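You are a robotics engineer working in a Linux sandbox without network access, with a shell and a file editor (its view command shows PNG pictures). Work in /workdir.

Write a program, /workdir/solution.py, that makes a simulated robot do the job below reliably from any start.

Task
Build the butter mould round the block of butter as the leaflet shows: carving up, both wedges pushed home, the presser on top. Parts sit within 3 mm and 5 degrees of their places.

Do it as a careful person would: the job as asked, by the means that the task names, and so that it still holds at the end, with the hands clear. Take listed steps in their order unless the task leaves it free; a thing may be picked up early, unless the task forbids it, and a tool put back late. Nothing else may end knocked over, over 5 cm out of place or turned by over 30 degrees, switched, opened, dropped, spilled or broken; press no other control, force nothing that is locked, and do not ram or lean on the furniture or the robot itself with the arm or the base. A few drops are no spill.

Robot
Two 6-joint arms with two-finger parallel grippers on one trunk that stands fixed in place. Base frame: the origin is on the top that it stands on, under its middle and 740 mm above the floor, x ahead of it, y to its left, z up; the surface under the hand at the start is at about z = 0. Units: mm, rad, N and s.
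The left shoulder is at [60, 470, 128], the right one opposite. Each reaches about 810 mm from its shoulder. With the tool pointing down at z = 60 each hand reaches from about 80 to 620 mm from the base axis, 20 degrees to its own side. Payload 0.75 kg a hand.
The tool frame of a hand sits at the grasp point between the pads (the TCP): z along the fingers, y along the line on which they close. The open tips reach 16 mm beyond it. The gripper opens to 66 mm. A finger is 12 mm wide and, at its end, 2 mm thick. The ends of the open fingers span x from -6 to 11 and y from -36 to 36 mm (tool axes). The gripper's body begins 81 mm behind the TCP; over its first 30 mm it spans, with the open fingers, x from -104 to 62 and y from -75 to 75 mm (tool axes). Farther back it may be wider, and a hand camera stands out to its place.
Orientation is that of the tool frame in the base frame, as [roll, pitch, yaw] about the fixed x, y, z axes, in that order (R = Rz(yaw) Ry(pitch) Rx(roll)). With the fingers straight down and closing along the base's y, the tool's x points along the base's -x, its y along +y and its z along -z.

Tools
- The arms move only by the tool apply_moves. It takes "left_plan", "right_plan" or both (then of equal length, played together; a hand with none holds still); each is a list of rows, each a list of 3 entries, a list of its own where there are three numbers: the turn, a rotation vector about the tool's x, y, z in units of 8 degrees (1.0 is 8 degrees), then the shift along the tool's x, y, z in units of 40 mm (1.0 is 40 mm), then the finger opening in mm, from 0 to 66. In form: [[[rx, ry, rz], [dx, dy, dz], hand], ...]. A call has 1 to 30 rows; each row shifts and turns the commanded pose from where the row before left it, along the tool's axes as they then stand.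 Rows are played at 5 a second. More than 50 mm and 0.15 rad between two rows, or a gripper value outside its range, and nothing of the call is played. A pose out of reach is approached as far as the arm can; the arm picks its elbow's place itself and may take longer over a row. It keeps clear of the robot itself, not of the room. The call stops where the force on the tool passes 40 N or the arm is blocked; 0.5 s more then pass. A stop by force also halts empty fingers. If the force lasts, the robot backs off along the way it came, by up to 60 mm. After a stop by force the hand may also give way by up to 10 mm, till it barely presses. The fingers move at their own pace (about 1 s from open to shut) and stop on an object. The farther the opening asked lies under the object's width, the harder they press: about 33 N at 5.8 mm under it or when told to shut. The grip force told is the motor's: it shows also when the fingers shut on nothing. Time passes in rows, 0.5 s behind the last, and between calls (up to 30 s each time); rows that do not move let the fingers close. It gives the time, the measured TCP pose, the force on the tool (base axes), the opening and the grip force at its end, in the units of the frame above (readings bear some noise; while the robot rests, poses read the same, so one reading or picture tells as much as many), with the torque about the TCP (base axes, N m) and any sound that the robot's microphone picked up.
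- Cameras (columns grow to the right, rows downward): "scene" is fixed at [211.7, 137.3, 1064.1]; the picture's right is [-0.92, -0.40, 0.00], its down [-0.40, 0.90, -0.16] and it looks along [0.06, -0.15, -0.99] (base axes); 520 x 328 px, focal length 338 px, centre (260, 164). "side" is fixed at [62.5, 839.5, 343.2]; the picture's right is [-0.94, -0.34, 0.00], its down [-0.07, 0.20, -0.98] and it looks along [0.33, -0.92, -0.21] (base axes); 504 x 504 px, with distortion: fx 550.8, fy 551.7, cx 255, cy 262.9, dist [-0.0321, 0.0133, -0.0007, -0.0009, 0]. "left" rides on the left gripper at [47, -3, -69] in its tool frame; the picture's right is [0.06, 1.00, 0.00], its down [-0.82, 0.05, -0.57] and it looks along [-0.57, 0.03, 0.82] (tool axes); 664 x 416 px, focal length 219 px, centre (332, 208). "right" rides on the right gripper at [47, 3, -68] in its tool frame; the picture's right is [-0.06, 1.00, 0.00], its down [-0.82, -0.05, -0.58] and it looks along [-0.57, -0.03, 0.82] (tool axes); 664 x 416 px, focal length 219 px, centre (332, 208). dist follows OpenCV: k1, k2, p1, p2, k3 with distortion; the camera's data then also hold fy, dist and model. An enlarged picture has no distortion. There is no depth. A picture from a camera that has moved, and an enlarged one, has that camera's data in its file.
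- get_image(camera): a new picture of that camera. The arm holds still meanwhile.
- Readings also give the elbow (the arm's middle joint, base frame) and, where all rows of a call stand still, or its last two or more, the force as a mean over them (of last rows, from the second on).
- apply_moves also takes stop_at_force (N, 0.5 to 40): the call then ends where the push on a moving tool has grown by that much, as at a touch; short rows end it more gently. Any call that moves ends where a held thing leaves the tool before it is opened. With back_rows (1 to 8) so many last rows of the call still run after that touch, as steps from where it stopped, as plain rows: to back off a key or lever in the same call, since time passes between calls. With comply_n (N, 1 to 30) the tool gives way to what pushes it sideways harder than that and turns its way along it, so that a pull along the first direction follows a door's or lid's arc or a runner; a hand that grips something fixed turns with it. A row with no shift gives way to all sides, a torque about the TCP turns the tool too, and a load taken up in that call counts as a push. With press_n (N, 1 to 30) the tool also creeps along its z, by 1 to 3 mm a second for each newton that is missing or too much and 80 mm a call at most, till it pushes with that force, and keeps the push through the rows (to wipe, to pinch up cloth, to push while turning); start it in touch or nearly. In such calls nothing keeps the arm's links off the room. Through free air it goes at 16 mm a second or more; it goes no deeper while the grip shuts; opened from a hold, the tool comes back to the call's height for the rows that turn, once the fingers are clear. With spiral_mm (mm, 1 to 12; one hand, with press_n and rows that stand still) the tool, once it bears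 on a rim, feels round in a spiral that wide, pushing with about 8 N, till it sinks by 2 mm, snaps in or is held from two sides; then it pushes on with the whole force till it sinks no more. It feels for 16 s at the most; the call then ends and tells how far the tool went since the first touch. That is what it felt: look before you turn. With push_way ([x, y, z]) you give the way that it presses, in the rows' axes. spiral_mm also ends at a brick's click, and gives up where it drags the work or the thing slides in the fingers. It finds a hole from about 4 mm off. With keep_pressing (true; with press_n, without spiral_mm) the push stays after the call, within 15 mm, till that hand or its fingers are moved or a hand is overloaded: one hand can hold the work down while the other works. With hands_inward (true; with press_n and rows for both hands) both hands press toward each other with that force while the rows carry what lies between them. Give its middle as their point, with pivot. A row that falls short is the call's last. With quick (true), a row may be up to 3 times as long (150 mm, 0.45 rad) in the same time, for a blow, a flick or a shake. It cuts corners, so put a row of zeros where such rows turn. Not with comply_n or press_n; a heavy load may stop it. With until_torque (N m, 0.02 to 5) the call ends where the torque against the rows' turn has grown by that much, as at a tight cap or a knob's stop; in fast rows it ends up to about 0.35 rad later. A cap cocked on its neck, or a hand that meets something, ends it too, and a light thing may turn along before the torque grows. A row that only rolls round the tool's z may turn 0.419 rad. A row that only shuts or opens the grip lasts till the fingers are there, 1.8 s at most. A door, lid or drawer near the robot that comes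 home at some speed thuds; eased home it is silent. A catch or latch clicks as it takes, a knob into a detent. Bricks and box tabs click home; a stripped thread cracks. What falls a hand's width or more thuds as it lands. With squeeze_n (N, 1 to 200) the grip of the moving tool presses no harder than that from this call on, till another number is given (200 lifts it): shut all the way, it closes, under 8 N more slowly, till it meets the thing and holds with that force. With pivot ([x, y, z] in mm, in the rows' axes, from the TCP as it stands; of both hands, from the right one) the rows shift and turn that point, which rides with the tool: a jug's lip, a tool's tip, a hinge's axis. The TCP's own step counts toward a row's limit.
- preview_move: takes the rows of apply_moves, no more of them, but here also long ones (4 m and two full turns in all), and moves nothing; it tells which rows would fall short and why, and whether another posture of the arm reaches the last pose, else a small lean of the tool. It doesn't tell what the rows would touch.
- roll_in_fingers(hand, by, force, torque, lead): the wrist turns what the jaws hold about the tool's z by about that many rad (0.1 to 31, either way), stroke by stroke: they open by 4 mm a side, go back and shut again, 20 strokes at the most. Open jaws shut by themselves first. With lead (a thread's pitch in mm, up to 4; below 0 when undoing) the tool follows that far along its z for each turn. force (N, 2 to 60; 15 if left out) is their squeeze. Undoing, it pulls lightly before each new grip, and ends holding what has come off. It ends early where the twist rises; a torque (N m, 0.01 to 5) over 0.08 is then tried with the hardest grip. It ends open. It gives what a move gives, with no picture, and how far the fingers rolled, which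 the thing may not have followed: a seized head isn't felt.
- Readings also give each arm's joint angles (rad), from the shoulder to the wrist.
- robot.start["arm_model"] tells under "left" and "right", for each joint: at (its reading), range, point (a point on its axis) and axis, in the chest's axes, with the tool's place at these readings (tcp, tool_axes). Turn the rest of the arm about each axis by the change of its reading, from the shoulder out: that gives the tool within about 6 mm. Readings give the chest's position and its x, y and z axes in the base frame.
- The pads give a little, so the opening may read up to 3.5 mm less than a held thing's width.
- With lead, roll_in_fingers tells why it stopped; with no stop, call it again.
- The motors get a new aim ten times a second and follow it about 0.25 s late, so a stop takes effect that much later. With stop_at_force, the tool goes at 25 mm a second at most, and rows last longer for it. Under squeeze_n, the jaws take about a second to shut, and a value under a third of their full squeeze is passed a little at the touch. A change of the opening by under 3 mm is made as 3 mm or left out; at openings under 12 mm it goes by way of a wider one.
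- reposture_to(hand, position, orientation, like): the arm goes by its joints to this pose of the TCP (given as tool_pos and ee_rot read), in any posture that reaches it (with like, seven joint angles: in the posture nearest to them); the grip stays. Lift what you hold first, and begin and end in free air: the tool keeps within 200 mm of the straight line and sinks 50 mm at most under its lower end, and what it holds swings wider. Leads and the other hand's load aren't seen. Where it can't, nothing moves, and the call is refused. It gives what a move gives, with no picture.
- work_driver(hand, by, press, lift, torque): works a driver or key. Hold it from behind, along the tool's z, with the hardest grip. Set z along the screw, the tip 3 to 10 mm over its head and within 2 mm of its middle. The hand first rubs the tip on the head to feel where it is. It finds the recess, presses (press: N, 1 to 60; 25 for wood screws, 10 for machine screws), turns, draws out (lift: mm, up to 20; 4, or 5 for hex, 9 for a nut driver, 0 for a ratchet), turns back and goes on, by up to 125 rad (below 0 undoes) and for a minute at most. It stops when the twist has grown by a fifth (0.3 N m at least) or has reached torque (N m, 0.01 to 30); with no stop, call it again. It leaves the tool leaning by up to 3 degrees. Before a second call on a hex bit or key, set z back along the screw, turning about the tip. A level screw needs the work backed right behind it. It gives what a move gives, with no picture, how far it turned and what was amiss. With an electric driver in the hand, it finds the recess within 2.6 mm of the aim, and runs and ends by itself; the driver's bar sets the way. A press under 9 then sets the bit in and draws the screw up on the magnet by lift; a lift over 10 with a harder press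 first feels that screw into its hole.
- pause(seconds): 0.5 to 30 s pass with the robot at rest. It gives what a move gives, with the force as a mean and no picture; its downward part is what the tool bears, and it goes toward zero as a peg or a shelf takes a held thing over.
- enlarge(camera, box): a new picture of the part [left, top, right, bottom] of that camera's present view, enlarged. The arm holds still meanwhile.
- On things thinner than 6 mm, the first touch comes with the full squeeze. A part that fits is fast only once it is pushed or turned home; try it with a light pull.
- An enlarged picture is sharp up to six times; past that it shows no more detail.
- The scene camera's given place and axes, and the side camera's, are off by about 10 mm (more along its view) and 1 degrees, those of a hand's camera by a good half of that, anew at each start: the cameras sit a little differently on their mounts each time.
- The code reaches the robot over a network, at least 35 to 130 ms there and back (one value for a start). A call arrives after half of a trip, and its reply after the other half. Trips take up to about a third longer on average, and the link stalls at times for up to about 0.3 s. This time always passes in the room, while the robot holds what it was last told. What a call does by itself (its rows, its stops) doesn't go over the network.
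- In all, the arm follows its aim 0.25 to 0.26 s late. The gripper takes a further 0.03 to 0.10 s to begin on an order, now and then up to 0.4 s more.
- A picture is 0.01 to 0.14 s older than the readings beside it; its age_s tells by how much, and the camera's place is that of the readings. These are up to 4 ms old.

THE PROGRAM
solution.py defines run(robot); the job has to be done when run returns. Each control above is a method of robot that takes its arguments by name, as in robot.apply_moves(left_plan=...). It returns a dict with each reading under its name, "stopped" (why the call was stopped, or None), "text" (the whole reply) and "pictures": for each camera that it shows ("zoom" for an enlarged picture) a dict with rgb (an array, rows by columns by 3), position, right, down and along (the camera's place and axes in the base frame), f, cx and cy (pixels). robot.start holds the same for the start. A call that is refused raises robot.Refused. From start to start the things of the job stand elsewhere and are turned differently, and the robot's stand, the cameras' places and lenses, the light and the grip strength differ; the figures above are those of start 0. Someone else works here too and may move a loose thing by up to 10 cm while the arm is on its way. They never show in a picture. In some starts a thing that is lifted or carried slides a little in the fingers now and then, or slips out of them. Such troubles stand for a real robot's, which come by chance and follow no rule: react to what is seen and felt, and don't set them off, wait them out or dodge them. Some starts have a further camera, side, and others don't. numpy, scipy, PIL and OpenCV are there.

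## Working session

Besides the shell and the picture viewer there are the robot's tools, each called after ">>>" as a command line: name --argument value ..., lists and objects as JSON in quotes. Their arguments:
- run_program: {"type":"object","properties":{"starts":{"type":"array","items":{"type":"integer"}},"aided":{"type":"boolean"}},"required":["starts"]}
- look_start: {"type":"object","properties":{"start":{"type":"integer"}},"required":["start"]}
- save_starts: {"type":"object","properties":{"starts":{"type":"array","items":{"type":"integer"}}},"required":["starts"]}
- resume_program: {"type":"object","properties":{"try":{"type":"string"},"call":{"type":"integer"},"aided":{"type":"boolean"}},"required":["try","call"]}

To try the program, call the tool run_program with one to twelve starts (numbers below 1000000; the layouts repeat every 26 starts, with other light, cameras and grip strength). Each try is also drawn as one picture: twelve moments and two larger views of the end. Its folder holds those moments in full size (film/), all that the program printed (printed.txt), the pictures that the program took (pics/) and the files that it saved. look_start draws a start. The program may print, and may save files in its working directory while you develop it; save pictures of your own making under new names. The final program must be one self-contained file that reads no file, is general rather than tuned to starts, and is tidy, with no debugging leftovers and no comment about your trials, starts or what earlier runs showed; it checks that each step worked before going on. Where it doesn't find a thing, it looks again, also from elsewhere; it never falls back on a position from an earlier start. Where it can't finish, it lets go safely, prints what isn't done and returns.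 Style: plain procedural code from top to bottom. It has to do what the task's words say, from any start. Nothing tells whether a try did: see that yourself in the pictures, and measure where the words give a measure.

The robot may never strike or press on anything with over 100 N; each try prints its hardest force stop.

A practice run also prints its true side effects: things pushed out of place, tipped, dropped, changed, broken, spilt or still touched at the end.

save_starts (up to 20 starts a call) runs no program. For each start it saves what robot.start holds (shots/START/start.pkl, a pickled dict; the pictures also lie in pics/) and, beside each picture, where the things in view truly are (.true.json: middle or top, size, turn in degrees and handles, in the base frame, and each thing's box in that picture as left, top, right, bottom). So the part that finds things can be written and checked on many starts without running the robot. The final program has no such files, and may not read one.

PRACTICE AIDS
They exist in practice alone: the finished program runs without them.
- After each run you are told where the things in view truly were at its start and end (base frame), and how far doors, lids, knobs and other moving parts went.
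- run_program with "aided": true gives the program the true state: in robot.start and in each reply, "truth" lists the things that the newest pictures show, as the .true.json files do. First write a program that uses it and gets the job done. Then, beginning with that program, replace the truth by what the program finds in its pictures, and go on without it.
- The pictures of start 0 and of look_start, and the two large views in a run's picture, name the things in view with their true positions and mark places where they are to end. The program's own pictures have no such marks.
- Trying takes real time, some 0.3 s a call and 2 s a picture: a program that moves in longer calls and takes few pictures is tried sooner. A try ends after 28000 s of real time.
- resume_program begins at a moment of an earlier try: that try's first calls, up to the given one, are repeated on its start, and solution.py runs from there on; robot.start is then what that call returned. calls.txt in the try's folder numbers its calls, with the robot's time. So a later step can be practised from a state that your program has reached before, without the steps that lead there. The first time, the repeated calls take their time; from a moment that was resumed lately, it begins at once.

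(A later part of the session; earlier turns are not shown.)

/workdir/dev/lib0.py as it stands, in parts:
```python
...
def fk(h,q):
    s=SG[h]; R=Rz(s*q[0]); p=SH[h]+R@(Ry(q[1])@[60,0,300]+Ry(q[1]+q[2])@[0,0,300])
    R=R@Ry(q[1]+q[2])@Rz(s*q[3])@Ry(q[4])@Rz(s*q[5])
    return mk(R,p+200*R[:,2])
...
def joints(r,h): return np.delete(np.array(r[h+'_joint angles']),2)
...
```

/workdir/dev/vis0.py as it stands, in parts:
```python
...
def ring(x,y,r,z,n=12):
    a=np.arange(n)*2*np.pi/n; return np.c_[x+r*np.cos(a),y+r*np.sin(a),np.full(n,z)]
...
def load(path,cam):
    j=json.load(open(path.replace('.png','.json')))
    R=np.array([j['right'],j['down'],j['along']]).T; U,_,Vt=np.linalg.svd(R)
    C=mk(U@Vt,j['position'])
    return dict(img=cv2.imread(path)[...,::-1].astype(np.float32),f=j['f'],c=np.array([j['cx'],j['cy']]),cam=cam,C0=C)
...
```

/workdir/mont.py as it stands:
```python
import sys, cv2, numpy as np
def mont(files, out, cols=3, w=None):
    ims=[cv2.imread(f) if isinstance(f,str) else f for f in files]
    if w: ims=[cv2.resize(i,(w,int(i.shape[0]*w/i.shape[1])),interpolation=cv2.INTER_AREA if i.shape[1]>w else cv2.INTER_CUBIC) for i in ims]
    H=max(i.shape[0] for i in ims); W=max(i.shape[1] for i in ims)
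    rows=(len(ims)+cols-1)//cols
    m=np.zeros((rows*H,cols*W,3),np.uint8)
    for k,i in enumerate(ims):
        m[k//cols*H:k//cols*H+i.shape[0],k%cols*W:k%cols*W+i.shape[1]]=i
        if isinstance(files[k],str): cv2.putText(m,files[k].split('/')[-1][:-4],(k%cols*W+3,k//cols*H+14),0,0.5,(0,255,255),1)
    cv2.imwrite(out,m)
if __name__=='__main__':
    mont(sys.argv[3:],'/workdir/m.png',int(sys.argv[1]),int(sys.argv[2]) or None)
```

View /workdir/m.png

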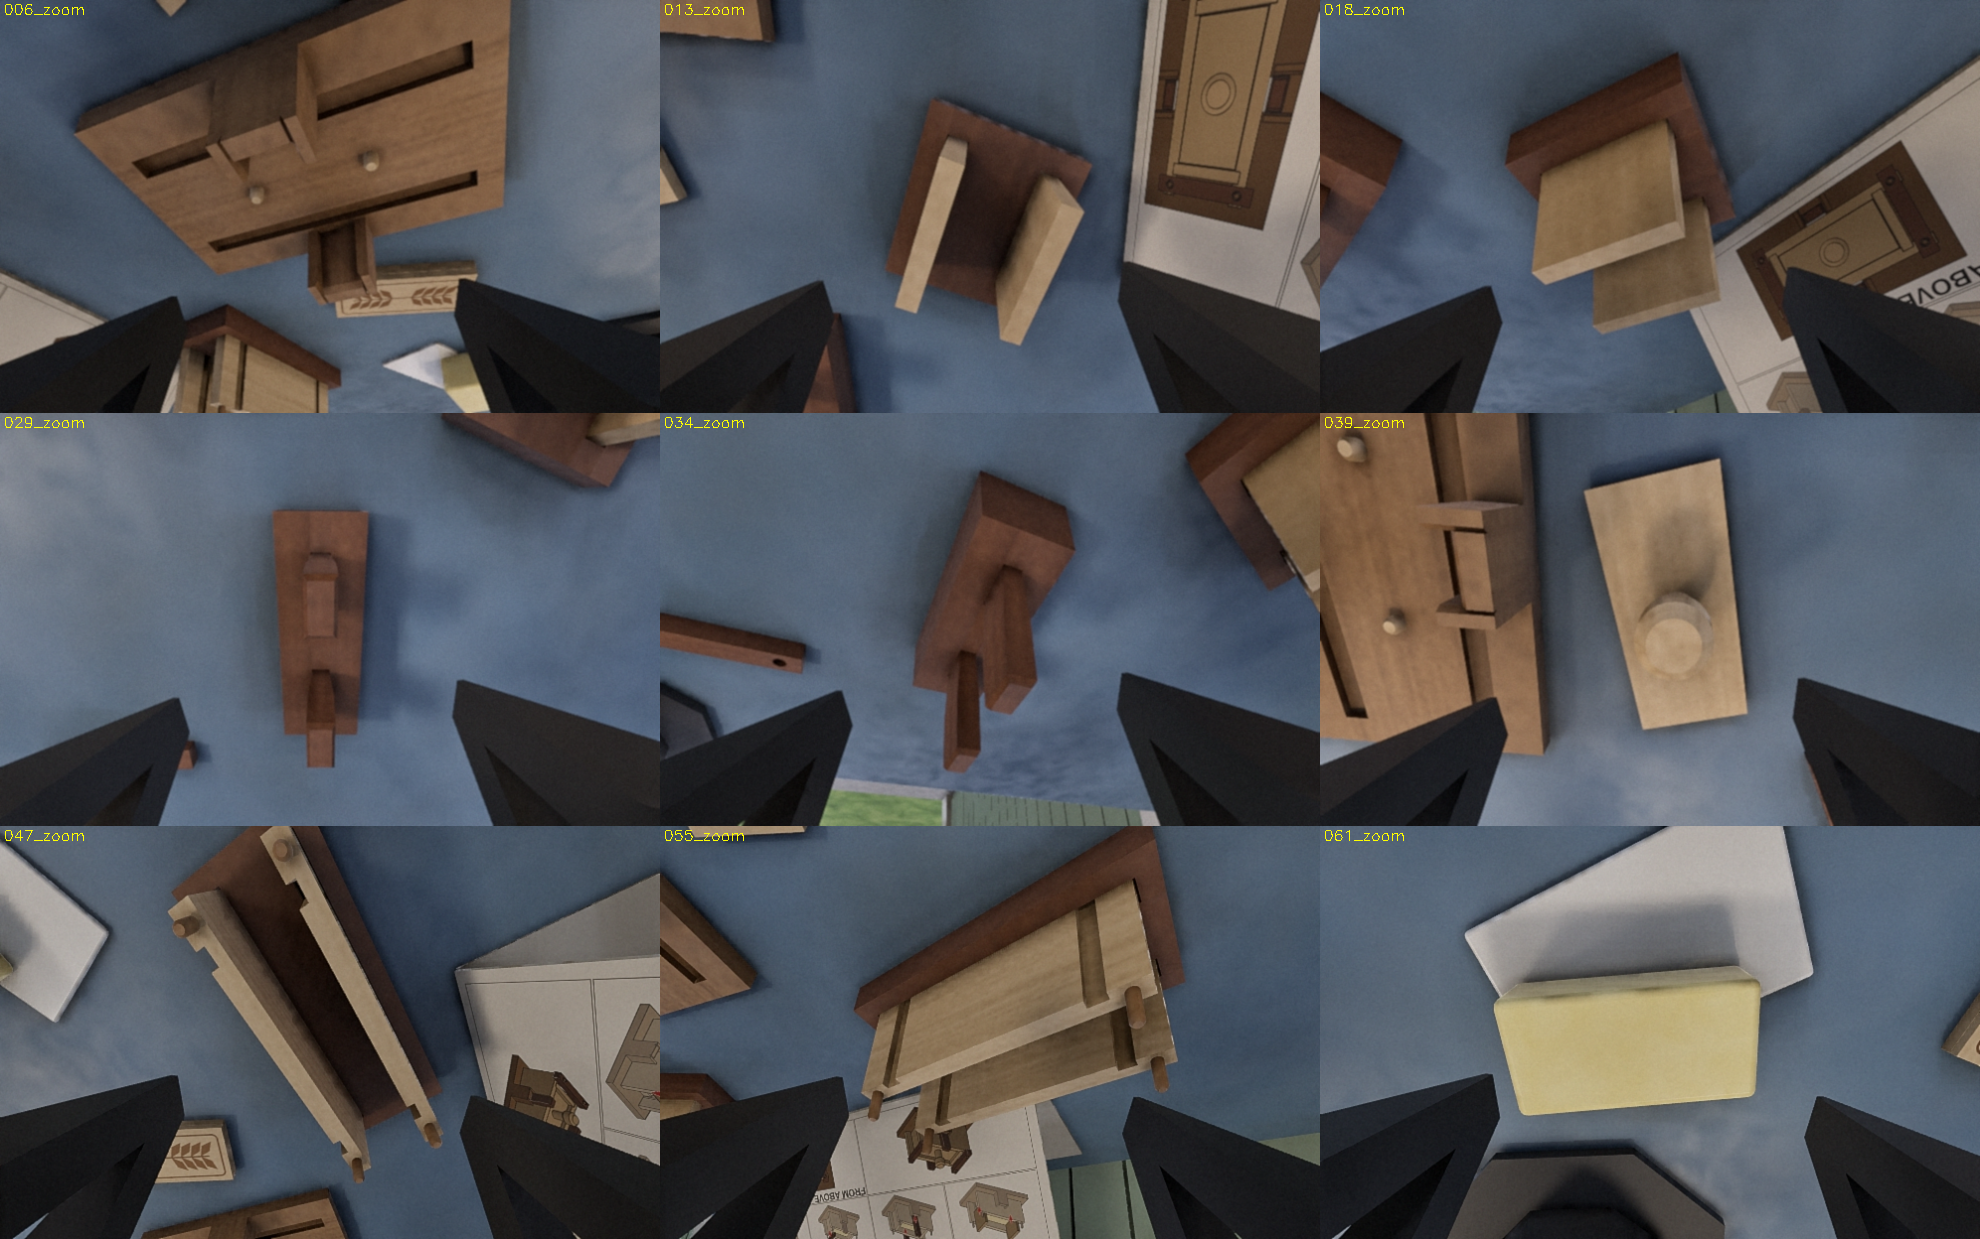

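```bash
cd /workdir; cat > dev/id3.py <<'E'
import sys,pickle; sys.path[:0]=['/workdir/dev']
from lib0 import *
log=pickle.load(open('/workdir/runs/007_start10/id_log.pkl','rb'))
h='left'
def J(h,q):
    T=fk(h,q); out=[]
    for j in range(6):
        d=np.zeros(6); d[j]=1e-5; U=fk(h,q+d)
        out.append(np.r_[(U[:3,3]-T[:3,3])/1000,Rot.from_matrix(U[:3,:3]@T[:3,:3].T).as_rotvec()]/1e-5)
    return np.array(out).T
L=[];Tq=[]
for q,r,p in log:
    qr=joints(r,h); w=np.r_[r['left_wrist_force'],r['left_ft_torque']]
    L.append(qr-q); Tq.append(J(h,qr).T@w)
L=np.array(L);Tq=np.array(Tq)
print(log[0][0],fk(h,log[0][0])[:3,3])
for j in range(6):
    a,b=np.polyfit(L[:,j],Tq[:,j],1); print(j,'K',a,'zero at lag',-b/a*1000,'res',np.std(Tq[:,j]-a*L[:,j]-b),'range',Tq[:,j].min(),Tq[:,j].max(),'corr',np.corrcoef(L[:,j],Tq[:,j])[0,1])
for i in range(4+17,4+17*2): print(L[i]*1000,Tq[i],log[i][1]['left_wrist_force'])
E
python3 dev/id3.py; cat runs/007_start10/printed.txt | head -30; grep -i -A6 "preview" runs/00*/printed.txt | head -40
```

```text
[ 1.1   0.35  1.35 -0.    1.44  2.54] [269.  64. 150.]
0 K 7.102426665204882 zero at lag 0.36209480314424497 res 0.2309628672569054 range -0.6326288515220282 0.6530430555281358 corr 0.08539389723082708
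1 K 37.09575570612001 zero at lag 17.955919459854154 res 0.37189508297643764 range -0.9827587340165103 1.1385255268691787 corr 0.5364361720798189
2 K 117.82168493864818 zero at lag 10.559507717635917 res 0.6265339163616448 range -1.6902318768069318 1.2132280315371577 corr 0.4531710942546033
3 K 5.1560410751954615 zero at lag -0.8990464914776618 res 0.10326666551036802 range -0.24609137764041122 0.327392797634577 corr 0.11328397364130093
4 K 80.67617349099363 zero at lag -0.28331523048474455 res 0.33823212163155486 range -1.3244929691527252 0.5752293513805404 corr 0.630407553089347
5 K 5.050734435704831 zero at lag -1.4786252589155697 res 0.03068182835249587 range -0.09023988644007555 0.07042182931847306 corr 0.39167900964121183
[ 5.6   9.06  8.94 -2.   -1.59  0.98] [-0.42  0.28  0.62 -0.2   0.31  0.01] [0.0, 2.0, -0.7]
[ 5.6  13.06  8.94 -2.    0.41  0.98] [ 0.25  0.08  0.56  0.12  0.36 -0.01] [-1.4, 1.6, -0.3]
[ 5.6  17.06  8.94  0.   -3.59  0.98] [ 0.13  0.04 -0.19 -0.03 -0.18 -0.09] [0.3, -0.8, -0.1]
[ 5.6  21.06  7.94  0.    0.41  0.98] [ 0.6   0.59  0.55  0.23  0.1  -0.01] [-1.5, 0.1, -1.4]
[ 4.6  25.06  8.94  0.   -3.59  0.98] [ 0.18  0.04 -0.69  0.04 -0.54 -0.03] [1.0, -2.7, 0.0]
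[ 4.6  29.06  7.94  0.    0.41  0.98] [-0.04  0.61  0.54 -0.02  0.09 -0.  ] [-0.2, 0.6, -1.4]
[ 4.6  31.06  8.94  0.   -6.59  0.98] [-0.    0.01 -1.4   0.02 -1.08  0.02] [2.5, -5.0, 0.1]
[ 4.6  34.06  8.94  0.   -3.59 -1.02] [-0.31 -0.1  -0.81 -0.09 -0.63  0.05] [1.8, -2.3, 0.1]
[ 4.6  32.06  8.94  0.    0.41 -1.02] [-0.04  0.36 -0.58 -0.03 -0.62 -0.03] [1.6, -2.8, -0.7]
[ 4.6  28.06  8.94  0.   -6.59 -1.02] [ 0.11 -0.01 -1.36  0.04 -1.03 -0.03] [2.3, -4.9, 0.2]
[ 4.6  24.06  8.94  0.   -6.59 -1.02] [-0.02 -0.23 -1.31 -0.03 -0.93 -0.01] [2.1, -4.0, 0.5]
[ 4.6  20.06 10.94  0.   -6.59 -1.02] [-0.22 -0.32 -1.51 -0.11 -0.98 -0.05] [2.9, -4.4, 0.9]
[ 4.6  16.06 10.94 -2.   -1.59 -1.02] [-0.23  0.15  0.05 -0.05 -0.06  0.01] [0.5, 0.1, -0.4]
[ 4.6  12.06 10.94 -2.   -4.59 -1.02] [ 0.15 -0.33 -0.43  0.02 -0.15 -0.04] [0.2, -0.9, 0.8]
[ 4.6   8.06 10.94  2.   -4.59 -1.02] [-0.05 -0.03  0.19  0.01  0.18  0.07] [-0.4, 0.7, 0.1]
[ 4.6   8.06 10.94  2.    0.41 -1.02] [-0.11  0.25  0.91  0.    0.58  0.04] [-1.2, 2.7, -0.6]
[ 4.6  30.06 10.94  2.   -3.59 -1.02] [ 0.51  0.4  -0.88  0.23 -0.88  0.01] [1.0, -4.5, -0.8]
[ 1.1   0.35  1.35 -0.    1.44  2.54]
t: 7.0
left_tool_pos: [269.5, 65.4, 146.8]
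left_ee_rot: [3.135, 0.007, -1.695]
left_wrist_force: [0.0, -0.6, 1.1]
left_ft_torque: [0.07, -0.01, -0.01]
left_finger_gap: 66.0
left_grip_force: 0.0
left_joint angles: [1.093, 0.356, 0.0, 1.354, 0.002, 1.44, 2.538]
left_elbow: [134.0, 328.1, 388.2]
right_tool_pos: [332.0, -473.4, 397.0]
right_ee_rot: [3.119, 0.236, 3.133]
right_wrist_force: [2.4, 0.6, 1.5]
right_ft_torque: [0.0, -0.01, -0.07]
right_finger_gap: 66.0
right_grip_force: 0.1
right_joint angles: [-0.033, -0.291, 0.0, 1.306, 0.031, 1.894, -0.016]
right_elbow: [31.0, -469.0, 432.1]
chest position: [-0.0, -0.0, 128.1]
chest axes: [[1.0, 0.0, 0.0], [0.0, 1.0, 0.0], [0.0, 0.0, 1.0]]
```

```bash
cd /workdir; ls runs/003_start3/pics/*.png runs/004_start3/pics/*.png | sed 's/.*runs.//' | tr '\n' ' '; sed -n '/^def run/,$p' runs/004_start3/solution.py
```

```text
003_start3/pics/000_left.png 003_start3/pics/000_right.png 003_start3/pics/000_scene.png 003_start3/pics/000_side.png 003_start3/pics/001_zoom.png 003_start3/pics/002_zoom.png 003_start3/pics/003_zoom.png 003_start3/pics/004_zoom.png 003_start3/pics/005_zoom.png 003_start3/pics/006_zoom.png 003_start3/pics/007_zoom.png 003_start3/pics/008_zoom.png 003_start3/pics/009_zoom.png 003_start3/pics/010_zoom.png 004_start3/pics/000_left.png 004_start3/pics/000_right.png 004_start3/pics/000_scene.png 004_start3/pics/000_side.png 004_start3/pics/075_left.png 004_start3/pics/077_left.png 004_start3/pics/078_zoom.png 004_start3/pics/080_left.png 004_start3/pics/081_zoom.png 004_start3/pics/083_left.png 004_start3/pics/084_zoom.png 004_start3/pics/086_left.png 004_start3/pics/087_zoom.png 004_start3/pics/088_zoom.png def run(robot):
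    r=robot.start
    def show(tag,r):
        print(tag, r['t'], r['left_tool_pos'], r['left_ee_rot'], r['left_wrist_force'], r['left_finger_gap'], r['stopped'], r['left_joint angles'])
    show('start',r)
    def mv(d,n=1,g=66,tag=''):
        r=robot.apply_moves(left_plan=[[[0,0,0],[x/40/n for x in d],g]]*n); show(str(d)+tag,r); return r
    mv([0,0,0]);mv([0,0,0]);mv([0,0,0])
    mv([40,20,0],2); mv([0,0,0]); mv([0,0,0],10)
    for k in range(8): mv([0.5,0,0])
    for k in range(12): mv([-0.5,0,0])
    for k in range(10): mv([0,0,1])
    for k in range(10): mv([0,0,-1])
    for k in range(8): mv([0,1,0])
    for k in range(8): mv([0,-1,0])
    r=robot.pause(seconds=5); show('pause',r); print(r['text'])
    r=robot.preview_move(left_plan=[[[0,0,0],[-10,0,0],66]]); print(r['text']); print(r.keys())
    r=robot.get_image(camera='left'); print(r['text']); print(r.keys()); print(r['truth'][:2] if isinstance(r['truth'],list) else r['truth'])
    for g in (66,40,20,0):
        mv([0,0,0],1,g)
        robot.get_image(camera='left')
        robot.enlarge(camera='left',box=[222,139,442,277])
    robot.enlarge(camera='side',box=[150,0,350,250])
```

```bash
cd /workdir; python3 mont.py 3 600 runs/004_start3/pics/088_zoom.png runs/003_start3/pics/00{8,9}_zoom.png runs/003_start3/pics/010_zoom.png runs/002_start0/pics/00{1,2}_zoom.png; grep -B1 -A8 "fall short" runs/004_start3/printed.txt | head -30
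```

```text
chest axes: [[1.0, 0.0, 0.0], [0.0, 1.0, 0.0], [0.0, 0.0, 1.0]]
left hand would fall short: row 1 (row 1: the arm is stretched; short by 330.0 mm and 0.0 rad; no clear posture reaches the last pose from here)
dict_keys(['stopped', 'text', 'left hand would fall short', 'truth', 'pictures'])
taken
dict_keys(['stopped', 'text', 'taken', 'truth', 'pictures'])
[{'name': 'butter mould bed', 'centre': [394.0, -76.0, 32.0], 'size': [210.0, 132.0, 64.0], 'yaw': 172.0, 'tilt': 0, 'foot_top_z': [0.0, 64.0]}, {'name': 'carved wheat plate', 'centre': [143.0, -14.0, 8.0], 'size': [118.0, 58.0, 15.0], 'yaw': 118.0, 'tilt': 0, 'foot_top_z': [0.0, 15.0]}]
[0, 0, 0] 58.5 [312.6, 55.0, 218.6] [3.126, -0.012, 3.135] [-3.5, 5.1, -2.3] 65.9 None [1.023, 0.496, 0.0, 0.892, 0.003, 1.775, 1.016]
[0, 0, 0] 59.9 [313.0, 55.3, 218.7] [3.124, -0.009, 3.135] [-2.0, 4.5, -1.7] 40.0 None [1.023, 0.496, 0.0, 0.892, 0.0, 1.775, 1.016]
[0, 0, 0] 61.1 [312.7, 55.1, 218.6] [3.121, -0.012, 3.135] [-4.0, 7.0, -3.4] 20.0 None [1.023, 0.501, 0.0, 0.885, 0.0, 1.782, 1.016]
[0, 0, 0] 62.3 [313.9, 53.1, 218.4] [3.129, -0.008, 3.135] [1.7, -1.6, 0.7] 0.0 None [1.023, 0.501, 0.0, 0.883, 0.0, 1.772, 1.016]
```

View /workdir/m.png

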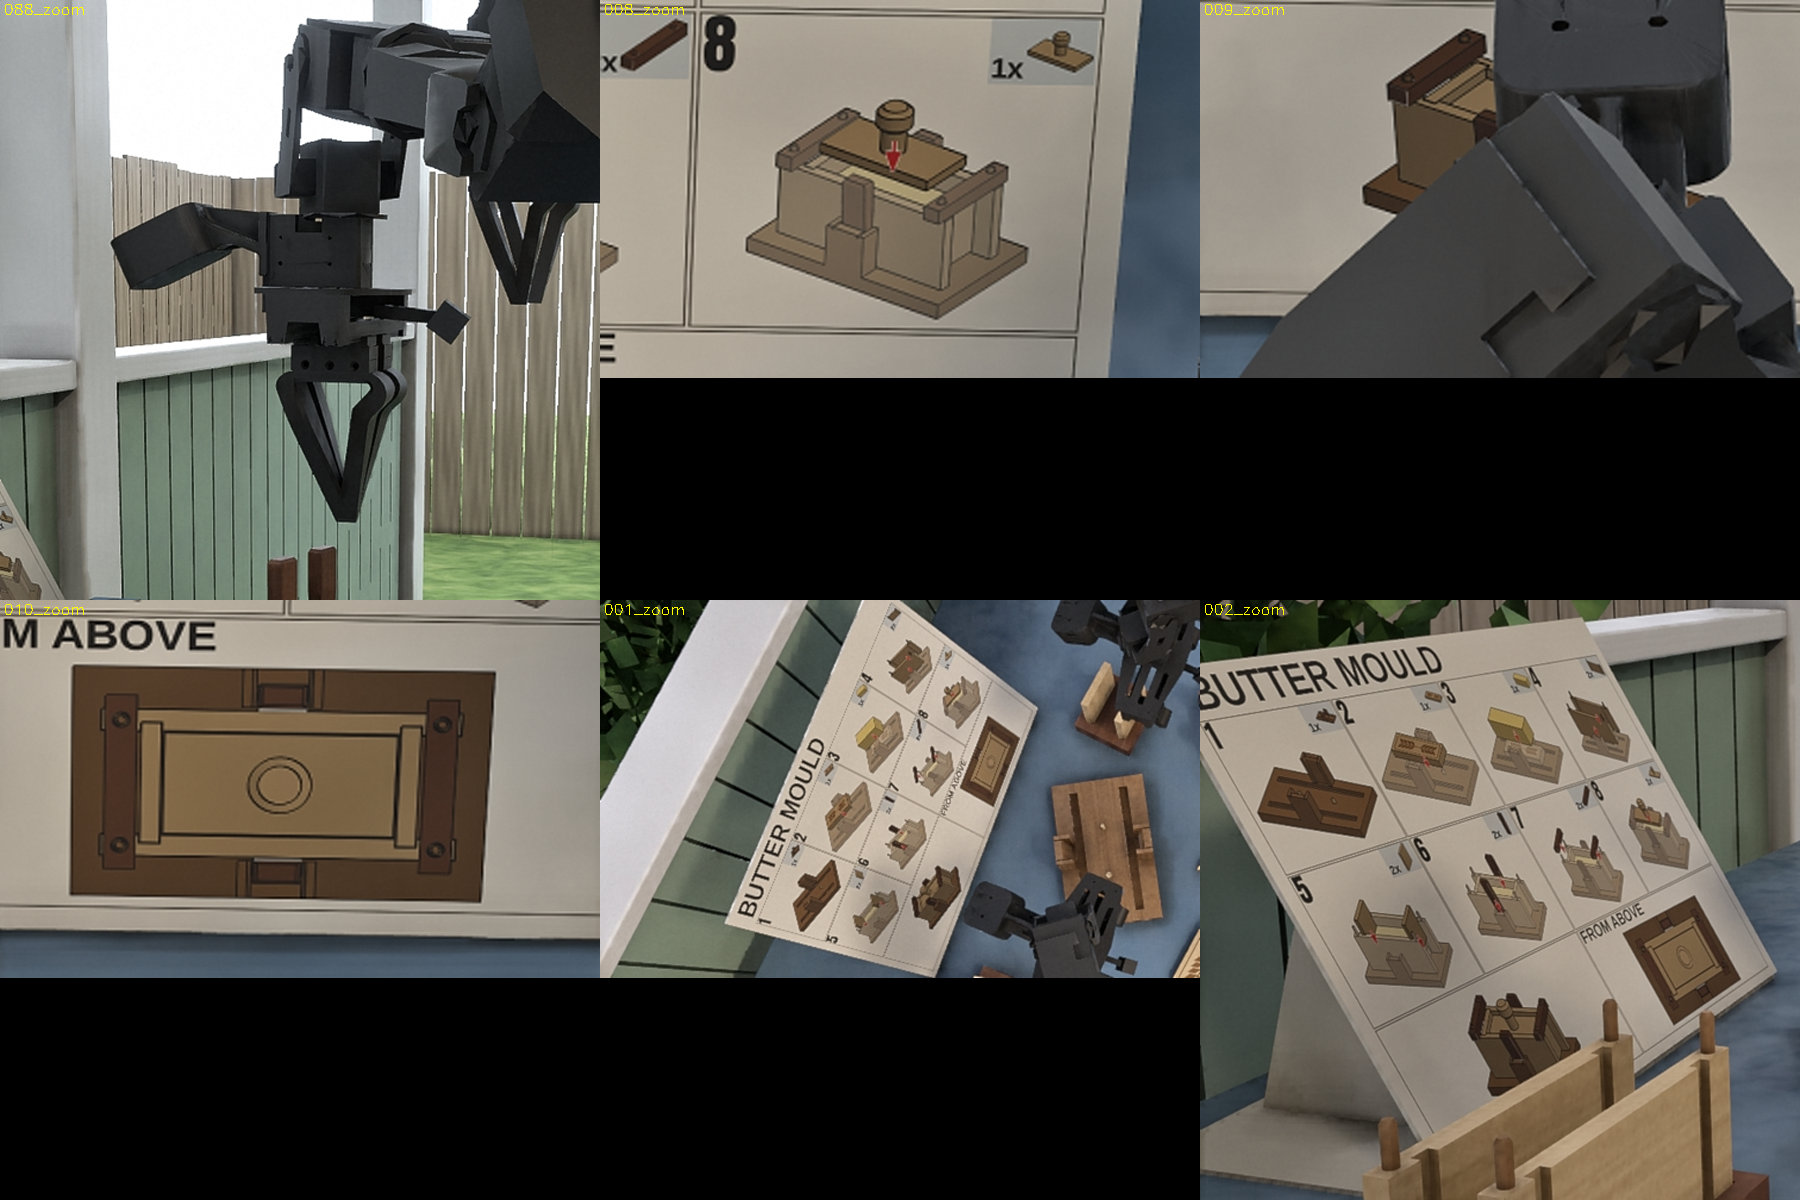

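```bash
mkdir -p /workdir/src && cd /workdir && cat > src/10_base.py <<'E'
"""Build the butter mould round the block of butter, in the leaflet's order.

Every thing is a small solid model. The cameras fit these models to the edges in their
pictures, which tells where things lie and where the hands truly are. One hand carries
a part, the other one watches, and the last millimetres are found by touch.
Units are mm and rad; a pose is a 4 x 4 matrix.
"""
import itertools

import cv2
import numpy as np
from scipy.spatial.transform import Rotation

inv = np.linalg.inv
norm = np.linalg.norm
RANDOM = np.random.default_rng(0)


# ---------------------------------------------------------------- poses

def frame(axes, origin=(0, 0, 0)):
    pose = np.eye(4)
    pose[:3, :3] = axes
    pose[:3, 3] = origin
    return pose


def shift(x=0, y=0, z=0):
    return np.array([[1, 0, 0, x], [0, 1, 0, y], [0, 0, 1, z], [0, 0, 0, 1.0]])


def rot_x(angle):
    c, s = np.cos(angle), np.sin(angle)
    return np.array([[1, 0, 0, 0], [0, c, -s, 0], [0, s, c, 0], [0, 0, 0, 1]])


def rot_y(angle):
    c, s = np.cos(angle), np.sin(angle)
    return np.array([[c, 0, s, 0], [0, 1, 0, 0], [-s, 0, c, 0], [0, 0, 0, 1]])


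def rot_z(angle):
    c, s = np.cos(angle), np.sin(angle)
    return np.array([[c, -s, 0, 0], [s, c, 0, 0], [0, 0, 1, 0], [0, 0, 0, 1]])


def from_steps(steps):
    """The pose that a shift and a rotation vector (six numbers) lead to."""
    return frame(Rotation.from_rotvec(steps[3:]).as_matrix(), steps[:3])


def to_steps(pose):
    return np.r_[pose[:3, 3], Rotation.from_matrix(pose[:3, :3]).as_rotvec()]


def carry(pose, points):
    return points @ pose[:3, :3].T + pose[:3, 3]


def apart(a, b):
    """Distance and angle between two poses."""
    steps = to_steps(inv(a) @ b)
    return norm(steps[:3]), norm(steps[3:])


def between(a, b, mm, rad):
    """Evenly spaced poses from a (left out) to b."""
    steps = to_steps(inv(a) @ b)
    count = int(max(norm(steps[:3]) / mm, norm(steps[3:]) / rad)) + 1
    return [a @ from_steps(steps * k / count) for k in range(1, count + 1)]


def heading(pose):
    return np.arctan2(pose[1, 0], pose[0, 0])


# ---------------------------------------------------------------- the arms' geometry

HANDS = ('left', 'right')
OTHER = {'left': 'right', 'right': 'left'}
SENSE = {'left': -1, 'right': 1}
SHOULDER = {'left': np.array([60, 470, 128.0]), 'right': np.array([60, -470, 128.0])}
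UPPER_ARM, FOREARM, WRIST_TO_TOOL = np.array([60, 0, 300.0]), 300, 200
JOINT_LOW = np.array([-1.9, -1.7, 0.3, -2.6, 0.3, -3.02])
JOINT_HIGH = np.array([1.9, 1.18, 2.9, 2.6, 2.15, 3.02])


def arm_links(hand, q):
    """Elbow, wrist and tool pose for the six joint angles q."""
    sense = SENSE[hand]
    upper = rot_z(sense * q[0]) @ rot_y(q[1])
    lower = upper @ rot_y(q[2])
    elbow = SHOULDER[hand] + upper[:3, :3] @ UPPER_ARM
    wrist = elbow + FOREARM * lower[:3, 2]
    tool = lower @ rot_z(sense * q[3]) @ rot_y(q[4]) @ rot_z(sense * q[5])
    tool[:3, 3] = wrist + WRIST_TO_TOOL * tool[:3, 2]
    return elbow, wrist, tool


def tool_at(hand, q):
    return arm_links(hand, q)[2]


def joints_for(hand, tool):
    """Joint angles for a tool pose, elbow up; None where it is out of reach."""
    sense, upper = SENSE[hand], norm(UPPER_ARM)
    x, y, z = tool[:3, 3] - WRIST_TO_TOOL * tool[:3, 2] - SHOULDER[hand]
    cos = (x * x + y * y + z * z - upper ** 2 - FOREARM ** 2) / (2 * upper * FOREARM)
    if abs(cos) > 1:
        return None
    bend, crook = np.arccos(cos), np.arctan2(UPPER_ARM[0], UPPER_ARM[2])
    lean = np.arctan2(np.hypot(x, y), z) - np.arctan2(FOREARM * np.sin(bend), upper + FOREARM * cos)
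    swing = np.arctan2(y, x)
    m = (rot_z(swing) @ rot_y(lean + bend)).T @ tool
    q = np.array([sense * swing, lean - crook, bend + crook, sense * np.arctan2(m[1, 2], m[0, 2]),
                  np.arccos(np.clip(m[2, 2], -1, 1)), sense * np.arctan2(m[2, 1], -m[2, 0])])
    return q if np.all(q > JOINT_LOW) and np.all(q < JOINT_HIGH) else None
E
cat > src/20_shapes.py <<'E'


# ---------------------------------------------------------------- models of the things

COLOUR = {'table': (80, 105, 130), 'oak': (150, 110, 80), 'beech': (185, 160, 120),
          'walnut': (105, 62, 50), 'pin': (130, 90, 60), 'butter': (215, 205, 135),
          'white': (195, 195, 200), 'black': (35, 35, 37), 'hole': (25, 15, 12)}


def oblong(x0, x1, y0, y1, z):
    return np.array([[x0, y0, z], [x1, y0, z], [x1, y1, z], [x0, y1, z]], float)


def loft(low, high, stuff):
    """The convex solid between two outlines: its faces, edges and enclosing ball."""
    corners = np.r_[low, high]
    middle = corners.mean(0)
    low_next, high_next = np.roll(low, -1, 0), np.roll(high, -1, 0)
    lids = [np.cross(ring[1] - ring[0], ring[2] - ring[1]) for ring in (low, high)]
    normals = np.r_[np.cross(high_next - low, high - low_next), lids]
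    on_face = np.r_[low, low[:1], high[:1]]
    normals *= (np.sign(np.sum(normals * (on_face - middle), 1)) / norm(normals, axis=1))[:, None]
    edges = np.stack([np.r_[low, high, low], np.r_[low_next, high_next, high]], 1)
    return dict(normals=normals, offsets=np.sum(normals * on_face, 1), edges=edges, middle=middle,
                radius=norm(corners - middle, axis=1).max(), stuff=stuff)


def block(x0, x1, y0, y1, z0, z1, stuff):
    return loft(oblong(x0, x1, y0, y1, z0), oblong(x0, x1, y0, y1, z1), stuff)


def turned(x, outline, stuff, sides=12):
    """A round piece standing at x, from a list of (radius, height)."""
    angle = np.arange(sides) * 2 * np.pi / sides
    rings = [np.c_[x + r * np.cos(angle), r * np.sin(angle), np.full(sides, z)] for r, z in outline]
    return [loft(low, high, stuff) for low, high in zip(rings, rings[1:])]


def mirrored(solids, x, y):
    """The solids together with their image under x -> x * sign, y -> y * sign."""
    signs = np.array([x, y, 1.0])
    return solids + [dict(solid, **{key: solid[key] * signs for key in ('normals', 'edges', 'middle')})
                     for solid in solids]


BED_QUARTER = [block(90.35, 105, 29.7, 42.3, 0, 18, 'oak'), block(13, 20, 44, 66, 18, 60, 'oak'),
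               loft(oblong(13, 20, 44, 66, 60), oblong(15, 20, 44, 66, 64), 'oak')]
BED_HALF = mirrored(BED_QUARTER, -1, 1) + turned(35, [(4, 18), (4, 24), (2.75, 26)], 'beech') + [
    block(-105, 105, 42.3, 66, 0, 18, 'oak'), block(-90.35, 90.35, 29.7, 42.3, 0, 12, 'oak'),
    loft(oblong(-13, 13, 48, 66, 18), oblong(-13, 13, 53, 66, 60), 'oak'),
    loft(oblong(-13, 13, 53, 66, 60), oblong(-13, 13, 56, 66, 64), 'oak')]
SIDE_END = [block(70.4, 90, -6, 6, 0, 85, 'beech'), block(59.6, 70.4, -1, 6, 0, 85, 'beech')]
SIDE_PIN = turned(80.3, [(3.5, 85), (3.5, 103), (2.25, 105)], 'pin')

# Each model has its origin in the middle of its foot, x along its length and z up.
SOLIDS = {
    'bed': [block(-105, 105, -29.7, 29.7, 0, 18, 'oak')] + mirrored(BED_HALF, -1, -1),
    'plate': [block(-59, 59, -29, 29, 0, 15, 'beech')],
    'butter': [block(-55.6, 55.6, -26.1, 26.1, 0, 43.6, 'butter')],
    'side board': [block(-59.6, 59.6, -6, 6, 0, 85, 'beech')] + mirrored(SIDE_END + SIDE_PIN, -1, 1),
    'end board': [block(-34.5, 34.5, -5, 5, 0, 79, 'beech')],
    'wedge': [loft(oblong(-12, 12, -6.5, 0, 0), oblong(-12, 12, -6.5, 6.5, 93.5), 'walnut'),
              loft(oblong(-12, 12, -6.5, 6.5, 93.5), oblong(-10.2, 10.2, -4.7, 4.7, 97), 'walnut')],
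    'tie bar': [block(-50, 50, -8, 8, 0, 15, 'walnut')]
    + mirrored(turned(36, [(4.3, 14), (4.3, 15.02)], 'hole'), -1, 1),
    'presser': [block(-58.5, 58.5, -29, 29, 0, 12, 'beech')]
    + turned(0, [(11, 12), (11, 38), (16.2, 41), (16.2, 55), (11.2, 60)], 'beech', 16),
    'slab': [block(-75, 75, -42, 42, 0, 6, 'white')],
    'long rack': [block(-103.5, 103.5, -45, 45, 0, 24, 'walnut')],
    'short rack': [block(-47.5, 47.5, -44, 44, 0, 24, 'walnut')],
    'wedge rack': [block(-62, 62, -23, 23, 0, 36, 'walnut')],
    'finger': [loft(oblong(-16.55, 16.55, 4.06, 19.6, -25), oblong(-1.5, 8.4, -0.15, 1.45, 16), 'black'),
               loft(oblong(-27, 27, 7, 30, -58), oblong(-16.55, 16.55, 4.06, 19.6, -25), 'black')],
}
GRIPPER_BOXES = [(-30, 25, -75, 75, -112, -81), (38, 64, -14, 14, -108, -76), (-45, 30, -32, 32, -230, -112),
                 (-108, -45, -26, 26, -162, -105)]
SOLIDS['gripper'] = [block(*box, 'black') for box in GRIPPER_BOXES]

# Plain boxes round each thing, to keep clear of.
BOXES = {
    'bed': [(-105, 105, -66, 66, 0, 18), (-20, 20, 44, 66, 0, 64), (-20, 20, -66, -44, 0, 64),
            (-39, 39, -4, 4, 0, 26)],
    'side board': [(-90, 90, -6, 6, 0, 85), (76.8, 83.8, -3.5, 3.5, 85, 105), (-83.8, -76.8, -3.5, 3.5, 85, 105)],
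    'presser': [(-58.5, 58.5, -29, 29, 0, 12), (-16, 16, -16, 16, 0, 60)],
}
for key, solids in SOLIDS.items():
    corners = np.concatenate([solid['edges'][:, 0] for solid in solids])
    BOXES.setdefault(key, [tuple(np.c_[corners.min(0), corners.max(0)].ravel())])


# ---------------------------------------------------------------- the picture of the world

# Each node is a thing, a hand or a camera, with its pose in its parent (None: the robot's base).
NODES = {}


def kind(name):
    return name.rstrip(' 12')


def put(name, parent, pose, solids=None):
    if solids is None:
        solids = SOLIDS.get(kind(name), ())
    NODES[name] = dict(parent=parent, pose=pose, solids=solids)


def world(name):
    if name is None:
        return np.eye(4)
    return world(NODES[name]['parent']) @ NODES[name]['pose']


def attach(name, parent, pose=None):
    """Let a node ride with another one, from where it is or from the given place in the world."""
    NODES[name].update(pose=inv(world(parent)) @ (world(name) if pose is None else pose), parent=parent)


def move_node(name, pose):
    attach(name, NODES[name]['parent'], pose)


def rides_on(name, carrier):
    while name is not None and name != carrier:
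        name = NODES[name]['parent']
    return name is not None


def things(carrier=None):
    """The things on the table, or a carrier with the things that ride on it."""
    if carrier is not None:
        return [name for name in NODES if kind(name) in BOXES and rides_on(name, carrier)]
    return [name for name in NODES if kind(name) in BOXES and not any(rides_on(name, hand) for hand in HANDS)]


def corners_of(names):
    return np.concatenate([carry(world(name), np.array(list(itertools.product(box[:2], box[2:4], box[4:]))))
                           for name in names for box in BOXES[kind(name)]])
E
cat > src/30_vision.py <<'E'


# ---------------------------------------------------------------- fitting the models to pictures

TABLE_TOP = 1.0
# Brightness and two colour differences, from the logarithms of red, green and blue.
TINTS = np.array([[1 / 3, 1 / 3, 1 / 3], [0.9, 0, -0.9], [-0.6, 1.2, -0.6]])
STUFFS = list(COLOUR)
LOG_COLOUR = np.log([COLOUR[stuff] for stuff in STUFFS])


def project(view, points):
    """Pixels and depths of points of the world."""
    local = carry(inv(world(view['camera'])), points)
    return view['f'] * local[..., :2] / np.maximum(local[..., 2:], 1) + view['centre'], local[..., 2]


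def rays(view, pixels):
    local = np.c_[(pixels - view['centre']) / view['f'], np.ones(len(pixels))]
    return local @ world(view['camera'])[:3, :3].T


def inside(view, pixels, border=0):
    size = np.array(view['rgb'].shape[1::-1])
    return np.all((pixels > border) & (pixels < size - border), -1)


def cast(view, pixels):
    """Depth, surface normal and stuff that the models show at these pixels."""
    eye, way = world(view['camera'])[:3, 3], rays(view, pixels)
    depth = (TABLE_TOP - eye[2]) / np.minimum(way[:, 2], -1e-3)
    normal = np.tile([0, 0, 1.0], (len(way), 1))
    stuff = np.full(len(way), STUFFS.index('table'))
    length = norm(way, axis=1)
    for name, node in NODES.items():
        if not node['solids']:
            continue
        pose = world(name)
        start, local = carry(inv(pose), eye), way @ pose[:3, :3]
        for solid in node['solids']:
            to_middle = solid['middle'] - start
            near = np.flatnonzero((local @ to_middle / length) ** 2 > to_middle @ to_middle - solid['radius'] ** 2)
            if not len(near):
                continue
            slope = local[near] @ solid['normals'].T + 1e-12
            reach = (solid['offsets'] - solid['normals'] @ start) / slope
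            entries = np.where(slope < 0, reach, -1e9)
            entry = entries.max(1)
            hit = (entry < np.where(slope < 0, 1e9, reach).min(1)) & (entry > 0) & (entry < depth[near])
            depth[near[hit]] = entry[hit]
            normal[near[hit]] = solid['normals'][entries[hit].argmax(1)] @ pose[:3, :3].T
            stuff[near[hit]] = STUFFS.index(solid['stuff'])
    return depth, normal, stuff


def edge_marks(view, names, spacing=7):
    """Points on the edges of these nodes that should show, with the change of colour across them."""
    rows = []
    for number, name in enumerate(names):
        edges, pose = np.concatenate([solid['edges'] for solid in NODES[name]['solids']]), world(name)
        ends, depth = project(view, carry(pose, edges))
        length = norm(ends[:, 1] - ends[:, 0], axis=1)
        count = (np.clip(np.round(length / spacing), length > 2.5, 150) * (depth.max(1) > 15)).astype(int)
        edge = np.repeat(np.arange(len(edges)), count)
        share = (np.arange(len(edge)) - (np.cumsum(count) - count)[edge] + 0.5) / count[edge]
        run = edges[edge, 1] - edges[edge, 0]
        point = edges[edge, 0] + run * share[:, None]
        pixel, depth = project(view, carry(pose, point))
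        along = project(view, carry(pose, point + 1e-4 * run))[0] - pixel
        along /= norm(along, axis=1, keepdims=True) + 1e-12
        row = np.c_[point, pixel, -along[:, 1], along[:, 0], depth, np.full(len(edge), number)]
        rows.append(row[(depth > 15) & inside(view, pixel, 6)])
    rows = np.concatenate(rows)
    pixel, across, depth = rows[:, 3:5], rows[:, 5:7], rows[:, 7]
    probes = [pixel + step * across for step in (-0.25, 0.25, -2.5, 2.5)]
    reach, normal, stuff = [a.reshape(4, len(rows), *a.shape[1:]) for a in cast(view, np.concatenate(probes))]
    spot = rays(view, pixel) * depth[:, None]
    touches = np.array([abs(np.sum(normal[k] * (rays(view, probes[k]) * reach[k][:, None] - spot), 1)) < 0.05
                        for k in (0, 1)])
    in_sight = touches.any(0) & (touches | (reach[:2] > depth)).all(0)
    in_sight &= reach[:2].max(0) > depth * (1 - 2 / view['f']) - 0.4
    shows = (np.sum(normal[0] * normal[1], 1) < 0.8) | (stuff[0] != stuff[1])
    shows |= ~touches.all(0) & (abs(reach[0] - reach[1]) > 2)
    shade = LOG_COLOUR[stuff] + 0.45 * np.clip(normal[..., 2:], 0, 1)
    alone = (abs(shade[2:] - shade[:2]).max(2) < 0.15).all(0)
    black = stuff[:2] == STUFFS.index('black')
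    change = (shade[1] - shade[0]) @ TINTS.T
    change[black.any(0), 1:] = 0
    keep = in_sight & shows & alone & ~black.all(0)
    return dict(names=names, point=rows[keep, :3], across=across[keep], node=rows[keep, 8].astype(int),
                change=change[keep])


def marks_in_world(marks):
    poses = np.array([world(name) for name in marks['names']])[marks['node']]
    return np.einsum('nij,nj->ni', poses[:, :3, :3], marks['point']) + poses[:, :3, 3]


def edge_strength(slope, change):
    """How well a slope of the tints agrees with the expected change of colour."""
    size = norm(change, axis=-1)
    agreeing = np.sum(slope * change, -1) / (size + 1e-9)
    return np.where(size > 0.2, np.maximum(agreeing, -0.25 * agreeing), 0.7 * abs(slope[..., 0]))


def find_edges(view, marks, spread):
    """For each mark the nearest good edge of the picture, and how far it can be trusted."""
    pixel, across = project(view, marks_in_world(marks))[0], marks['across']
    if not len(pixel):
        return pixel, np.zeros(0)
    offsets = np.arange(-int(2.5 * spread) - 4, int(2.5 * spread) + 5)
    profile = 0
    for step in range(-2, 3):
        start = pixel + step * across[:, ::-1] * (1, -1) - 0.5
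        grid = (start[:, None] + offsets[:, None] * across[:, None]).astype(np.float32)
        profile += cv2.remap(view['rgb'], grid, None, cv2.INTER_LINEAR, borderMode=cv2.BORDER_REPLICATE) / 5
    level = cv2.blur(profile, (9, 1)) + 12
    slope = cv2.filter2D(profile, -1, np.array([[-0.25, -0.5, 0, 0.5, 0.25]]))
    strength = edge_strength((slope / level) @ TINTS.T, marks['change'][:, None])
    peak = np.zeros(strength.shape, bool)
    peak[:, 2:-2] = (strength[:, 2:-2] > strength[:, 1:-3]) & (strength[:, 2:-2] >= strength[:, 3:-1])
    merit = peak * strength ** 2 / (strength ** 2 + 0.07 ** 2) * np.exp(-0.5 * (offsets / (spread + 0.7)) ** 2)
    each, best = np.arange(len(pixel)), np.clip(merit.argmax(1), 2, len(offsets) - 3)
    strength = edge_strength((slope / level[each, best][:, None]) @ TINTS.T, marks['change'][:, None])
    before, top, after = (strength[each, best + k] for k in (-1, 0, 1))
    offset = offsets[best] + np.clip(0.5 * (before - after) / np.minimum(before - 2 * top + after, -1e-6), -1, 1)
    return pixel + offset[:, None] * across, (merit.max(1) > 0) * top ** 2 / (top ** 2 + 0.07 ** 2)


def sensitivity(view, marks, free):
    """By how many pixels each mark moves across its edge as each free node shifts and turns."""
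    camera, points = world(view['camera']), marks_in_world(marks)
    local = carry(inv(camera), points)
    pull = np.c_[marks['across'], -np.sum(marks['across'] * local[:, :2], 1) / local[:, 2]]
    pull = pull * view['f'] / local[:, 2:] @ camera[:3, :3].T
    columns = []
    for name in free:
        sign = np.array([rides_on(seen, name) for seen in marks['names']], float) - rides_on(view['camera'], name)
        pose = world(name)
        own = pull @ pose[:3, :3]
        columns.append(sign[marks['node'], None] * np.c_[own, np.cross(carry(inv(pose), points), own)])
    return np.hstack(columns)


def fit(sights, free, spreads=(6, 4, 2.5, 1.5, 1), expected=None):
    """Move the free nodes till the models lie on the pictures' edges.

    sights lists (view, names of the nodes to fit in it); free gives each node's leeway, as six
    standard deviations round its expected pose. Returns, for each name, the share of its edges found.
    """
    expected = {name: NODES[name]['pose'] for name in free} | (expected or {})
    stiffness = 1 / np.concatenate([free[name] for name in free]) ** 2
    for spread in spreads:
        found = []
        for view, names in sights:
            marks = view['marks'] = edge_marks(view, names)
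            found.append((view, marks) + find_edges(view, marks, spread))
        for narrowing in (0.8, 0.55, 0.35):
            strain = np.concatenate([to_steps(inv(expected[name]) @ NODES[name]['pose']) for name in free])
            matrix, drive = np.diag(stiffness), -stiffness * strain
            for view, marks, edge, trust in found:
                miss = np.sum((edge - project(view, marks_in_world(marks))[0]) * marks['across'], 1)
                weight = trust / (1 + (miss / max(0.7, spread * narrowing)) ** 2) ** 2 / (1 + 0.3 * spread) ** 2
                slopes = sensitivity(view, marks, free)
                matrix += slopes.T * weight @ slopes
                drive += slopes.T * weight @ miss
                marks['good'] = (abs(miss) < 1.2) & (trust > 0.25)
            for name, steps in zip(free, np.linalg.solve(matrix, drive).reshape(-1, 6)):
                NODES[name]['pose'] = NODES[name]['pose'] @ from_steps(steps)
    tally = {}
    for _, marks, _, _ in found:
        for number, name in enumerate(marks['names']):
            tally.setdefault(name, []).extend(marks['good'][marks['node'] == number])
    return {name: sum(good) / (len(good) + 5) for name, good in tally.items()}


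def steps_grid(**ranges):
    """All combinations of small motions; each axis is given as (extent, spacing)."""
    axes = []
    for axis in ('x', 'y', 'z', 'rx', 'ry', 'rz'):
        extent, spacing = ranges.get(axis, (0, 1))
        axes.append(np.arange(-round(extent / spacing), round(extent / spacing) + 1) * spacing)
    return np.stack(np.meshgrid(*axes), -1).reshape(-1, 6).astype(float)


def best_motion(sights, pivot, steps, blur_mm):
    """Of the given motions about the pivot, the one that best lays the models on the edges."""
    score, turns = np.zeros(len(steps)), Rotation.from_rotvec(steps[:, 3:]).as_matrix()
    for view, names in sights:
        marks = edge_marks(view, names, 10)
        if not len(marks['node']):
            continue
        some = RANDOM.permutation(len(marks['node']))[:200]
        points, across = marks_in_world(marks)[some], marks['across'][some].astype(np.float32)
        blur = np.clip(blur_mm * view['f'] / np.median(project(view, points)[1]), 1, 12)
        tints = (np.log(cv2.GaussianBlur(view['rgb'], (0, 0), blur) + 12) @ TINTS.T).astype(np.float32)
        slopes = [cv2.Sobel(tints, -1, dx, 1 - dx, scale=0.3 * blur) for dx in (1, 0)]
        local = carry(inv(pivot), points)
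        for some_steps in np.array_split(np.arange(len(steps)), len(steps) // 2000 + 1):
            tried = local @ turns[some_steps].transpose(0, 2, 1) + steps[some_steps, None, :3]
            pixel = (project(view, carry(pivot, tried))[0] - 0.5).astype(np.float32)
            right, down = (cv2.remap(slope, pixel, None, cv2.INTER_NEAREST) for slope in slopes)
            strength = edge_strength(right * across[:, :1] + down * across[:, 1:], marks['change'][some])
            strength = np.maximum(strength - norm(right * across[:, 1:] - down * across[:, :1], axis=-1), 0)
            score[some_steps] += np.sum(strength / (strength + 0.25), 1)
    return pivot @ from_steps(steps[np.argmax(score - 1e-6 * norm(steps, axis=1))]) @ inv(pivot)
E
python3 - <<'E'
import json
for s in range(13):
    for c in ('scene','side','left','right'):
        t=json.load(open(f'/workdir/shots/{s}/pics/000_{c}.true.json'))['things']
        l=[x for x in t if x['name']=='leaflet']
        if l: print(s,c,l[0]['centre'],l[0]['size'],l[0]['yaw'],l[0]['tilt']); break
import sys; print(sys.version)
E
```

```text
1 scene [610.0, 28.0, 133.0] [420.0, 193.0, 265.0] -87.0 0
2 scene [579.0, -34.0, 133.0] [420.0, 193.0, 265.0] -92.0 0
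3 scene [654.0, -31.0, 133.0] [420.0, 193.0, 265.0] -93.0 0
5 scene [615.0, 161.0, 133.0] [420.0, 193.0, 265.0] -90.0 0
6 scene [651.0, -36.0, 133.0] [420.0, 193.0, 265.0] -89.0 0
8 scene [647.0, -84.0, 133.0] [420.0, 193.0, 265.0] -88.0 0
9 scene [616.0, 107.0, 133.0] [420.0, 193.0, 265.0] -91.0 0
11 scene [632.0, 44.0, 133.0] [420.0, 193.0, 265.0] -99.0 0
12 scene [653.0, 86.0, 133.0] [420.0, 193.0, 265.0] -92.0 0
3.13.15 (main, Aug  5 2026, 12:25:43) [GCC 15.3.0]
```

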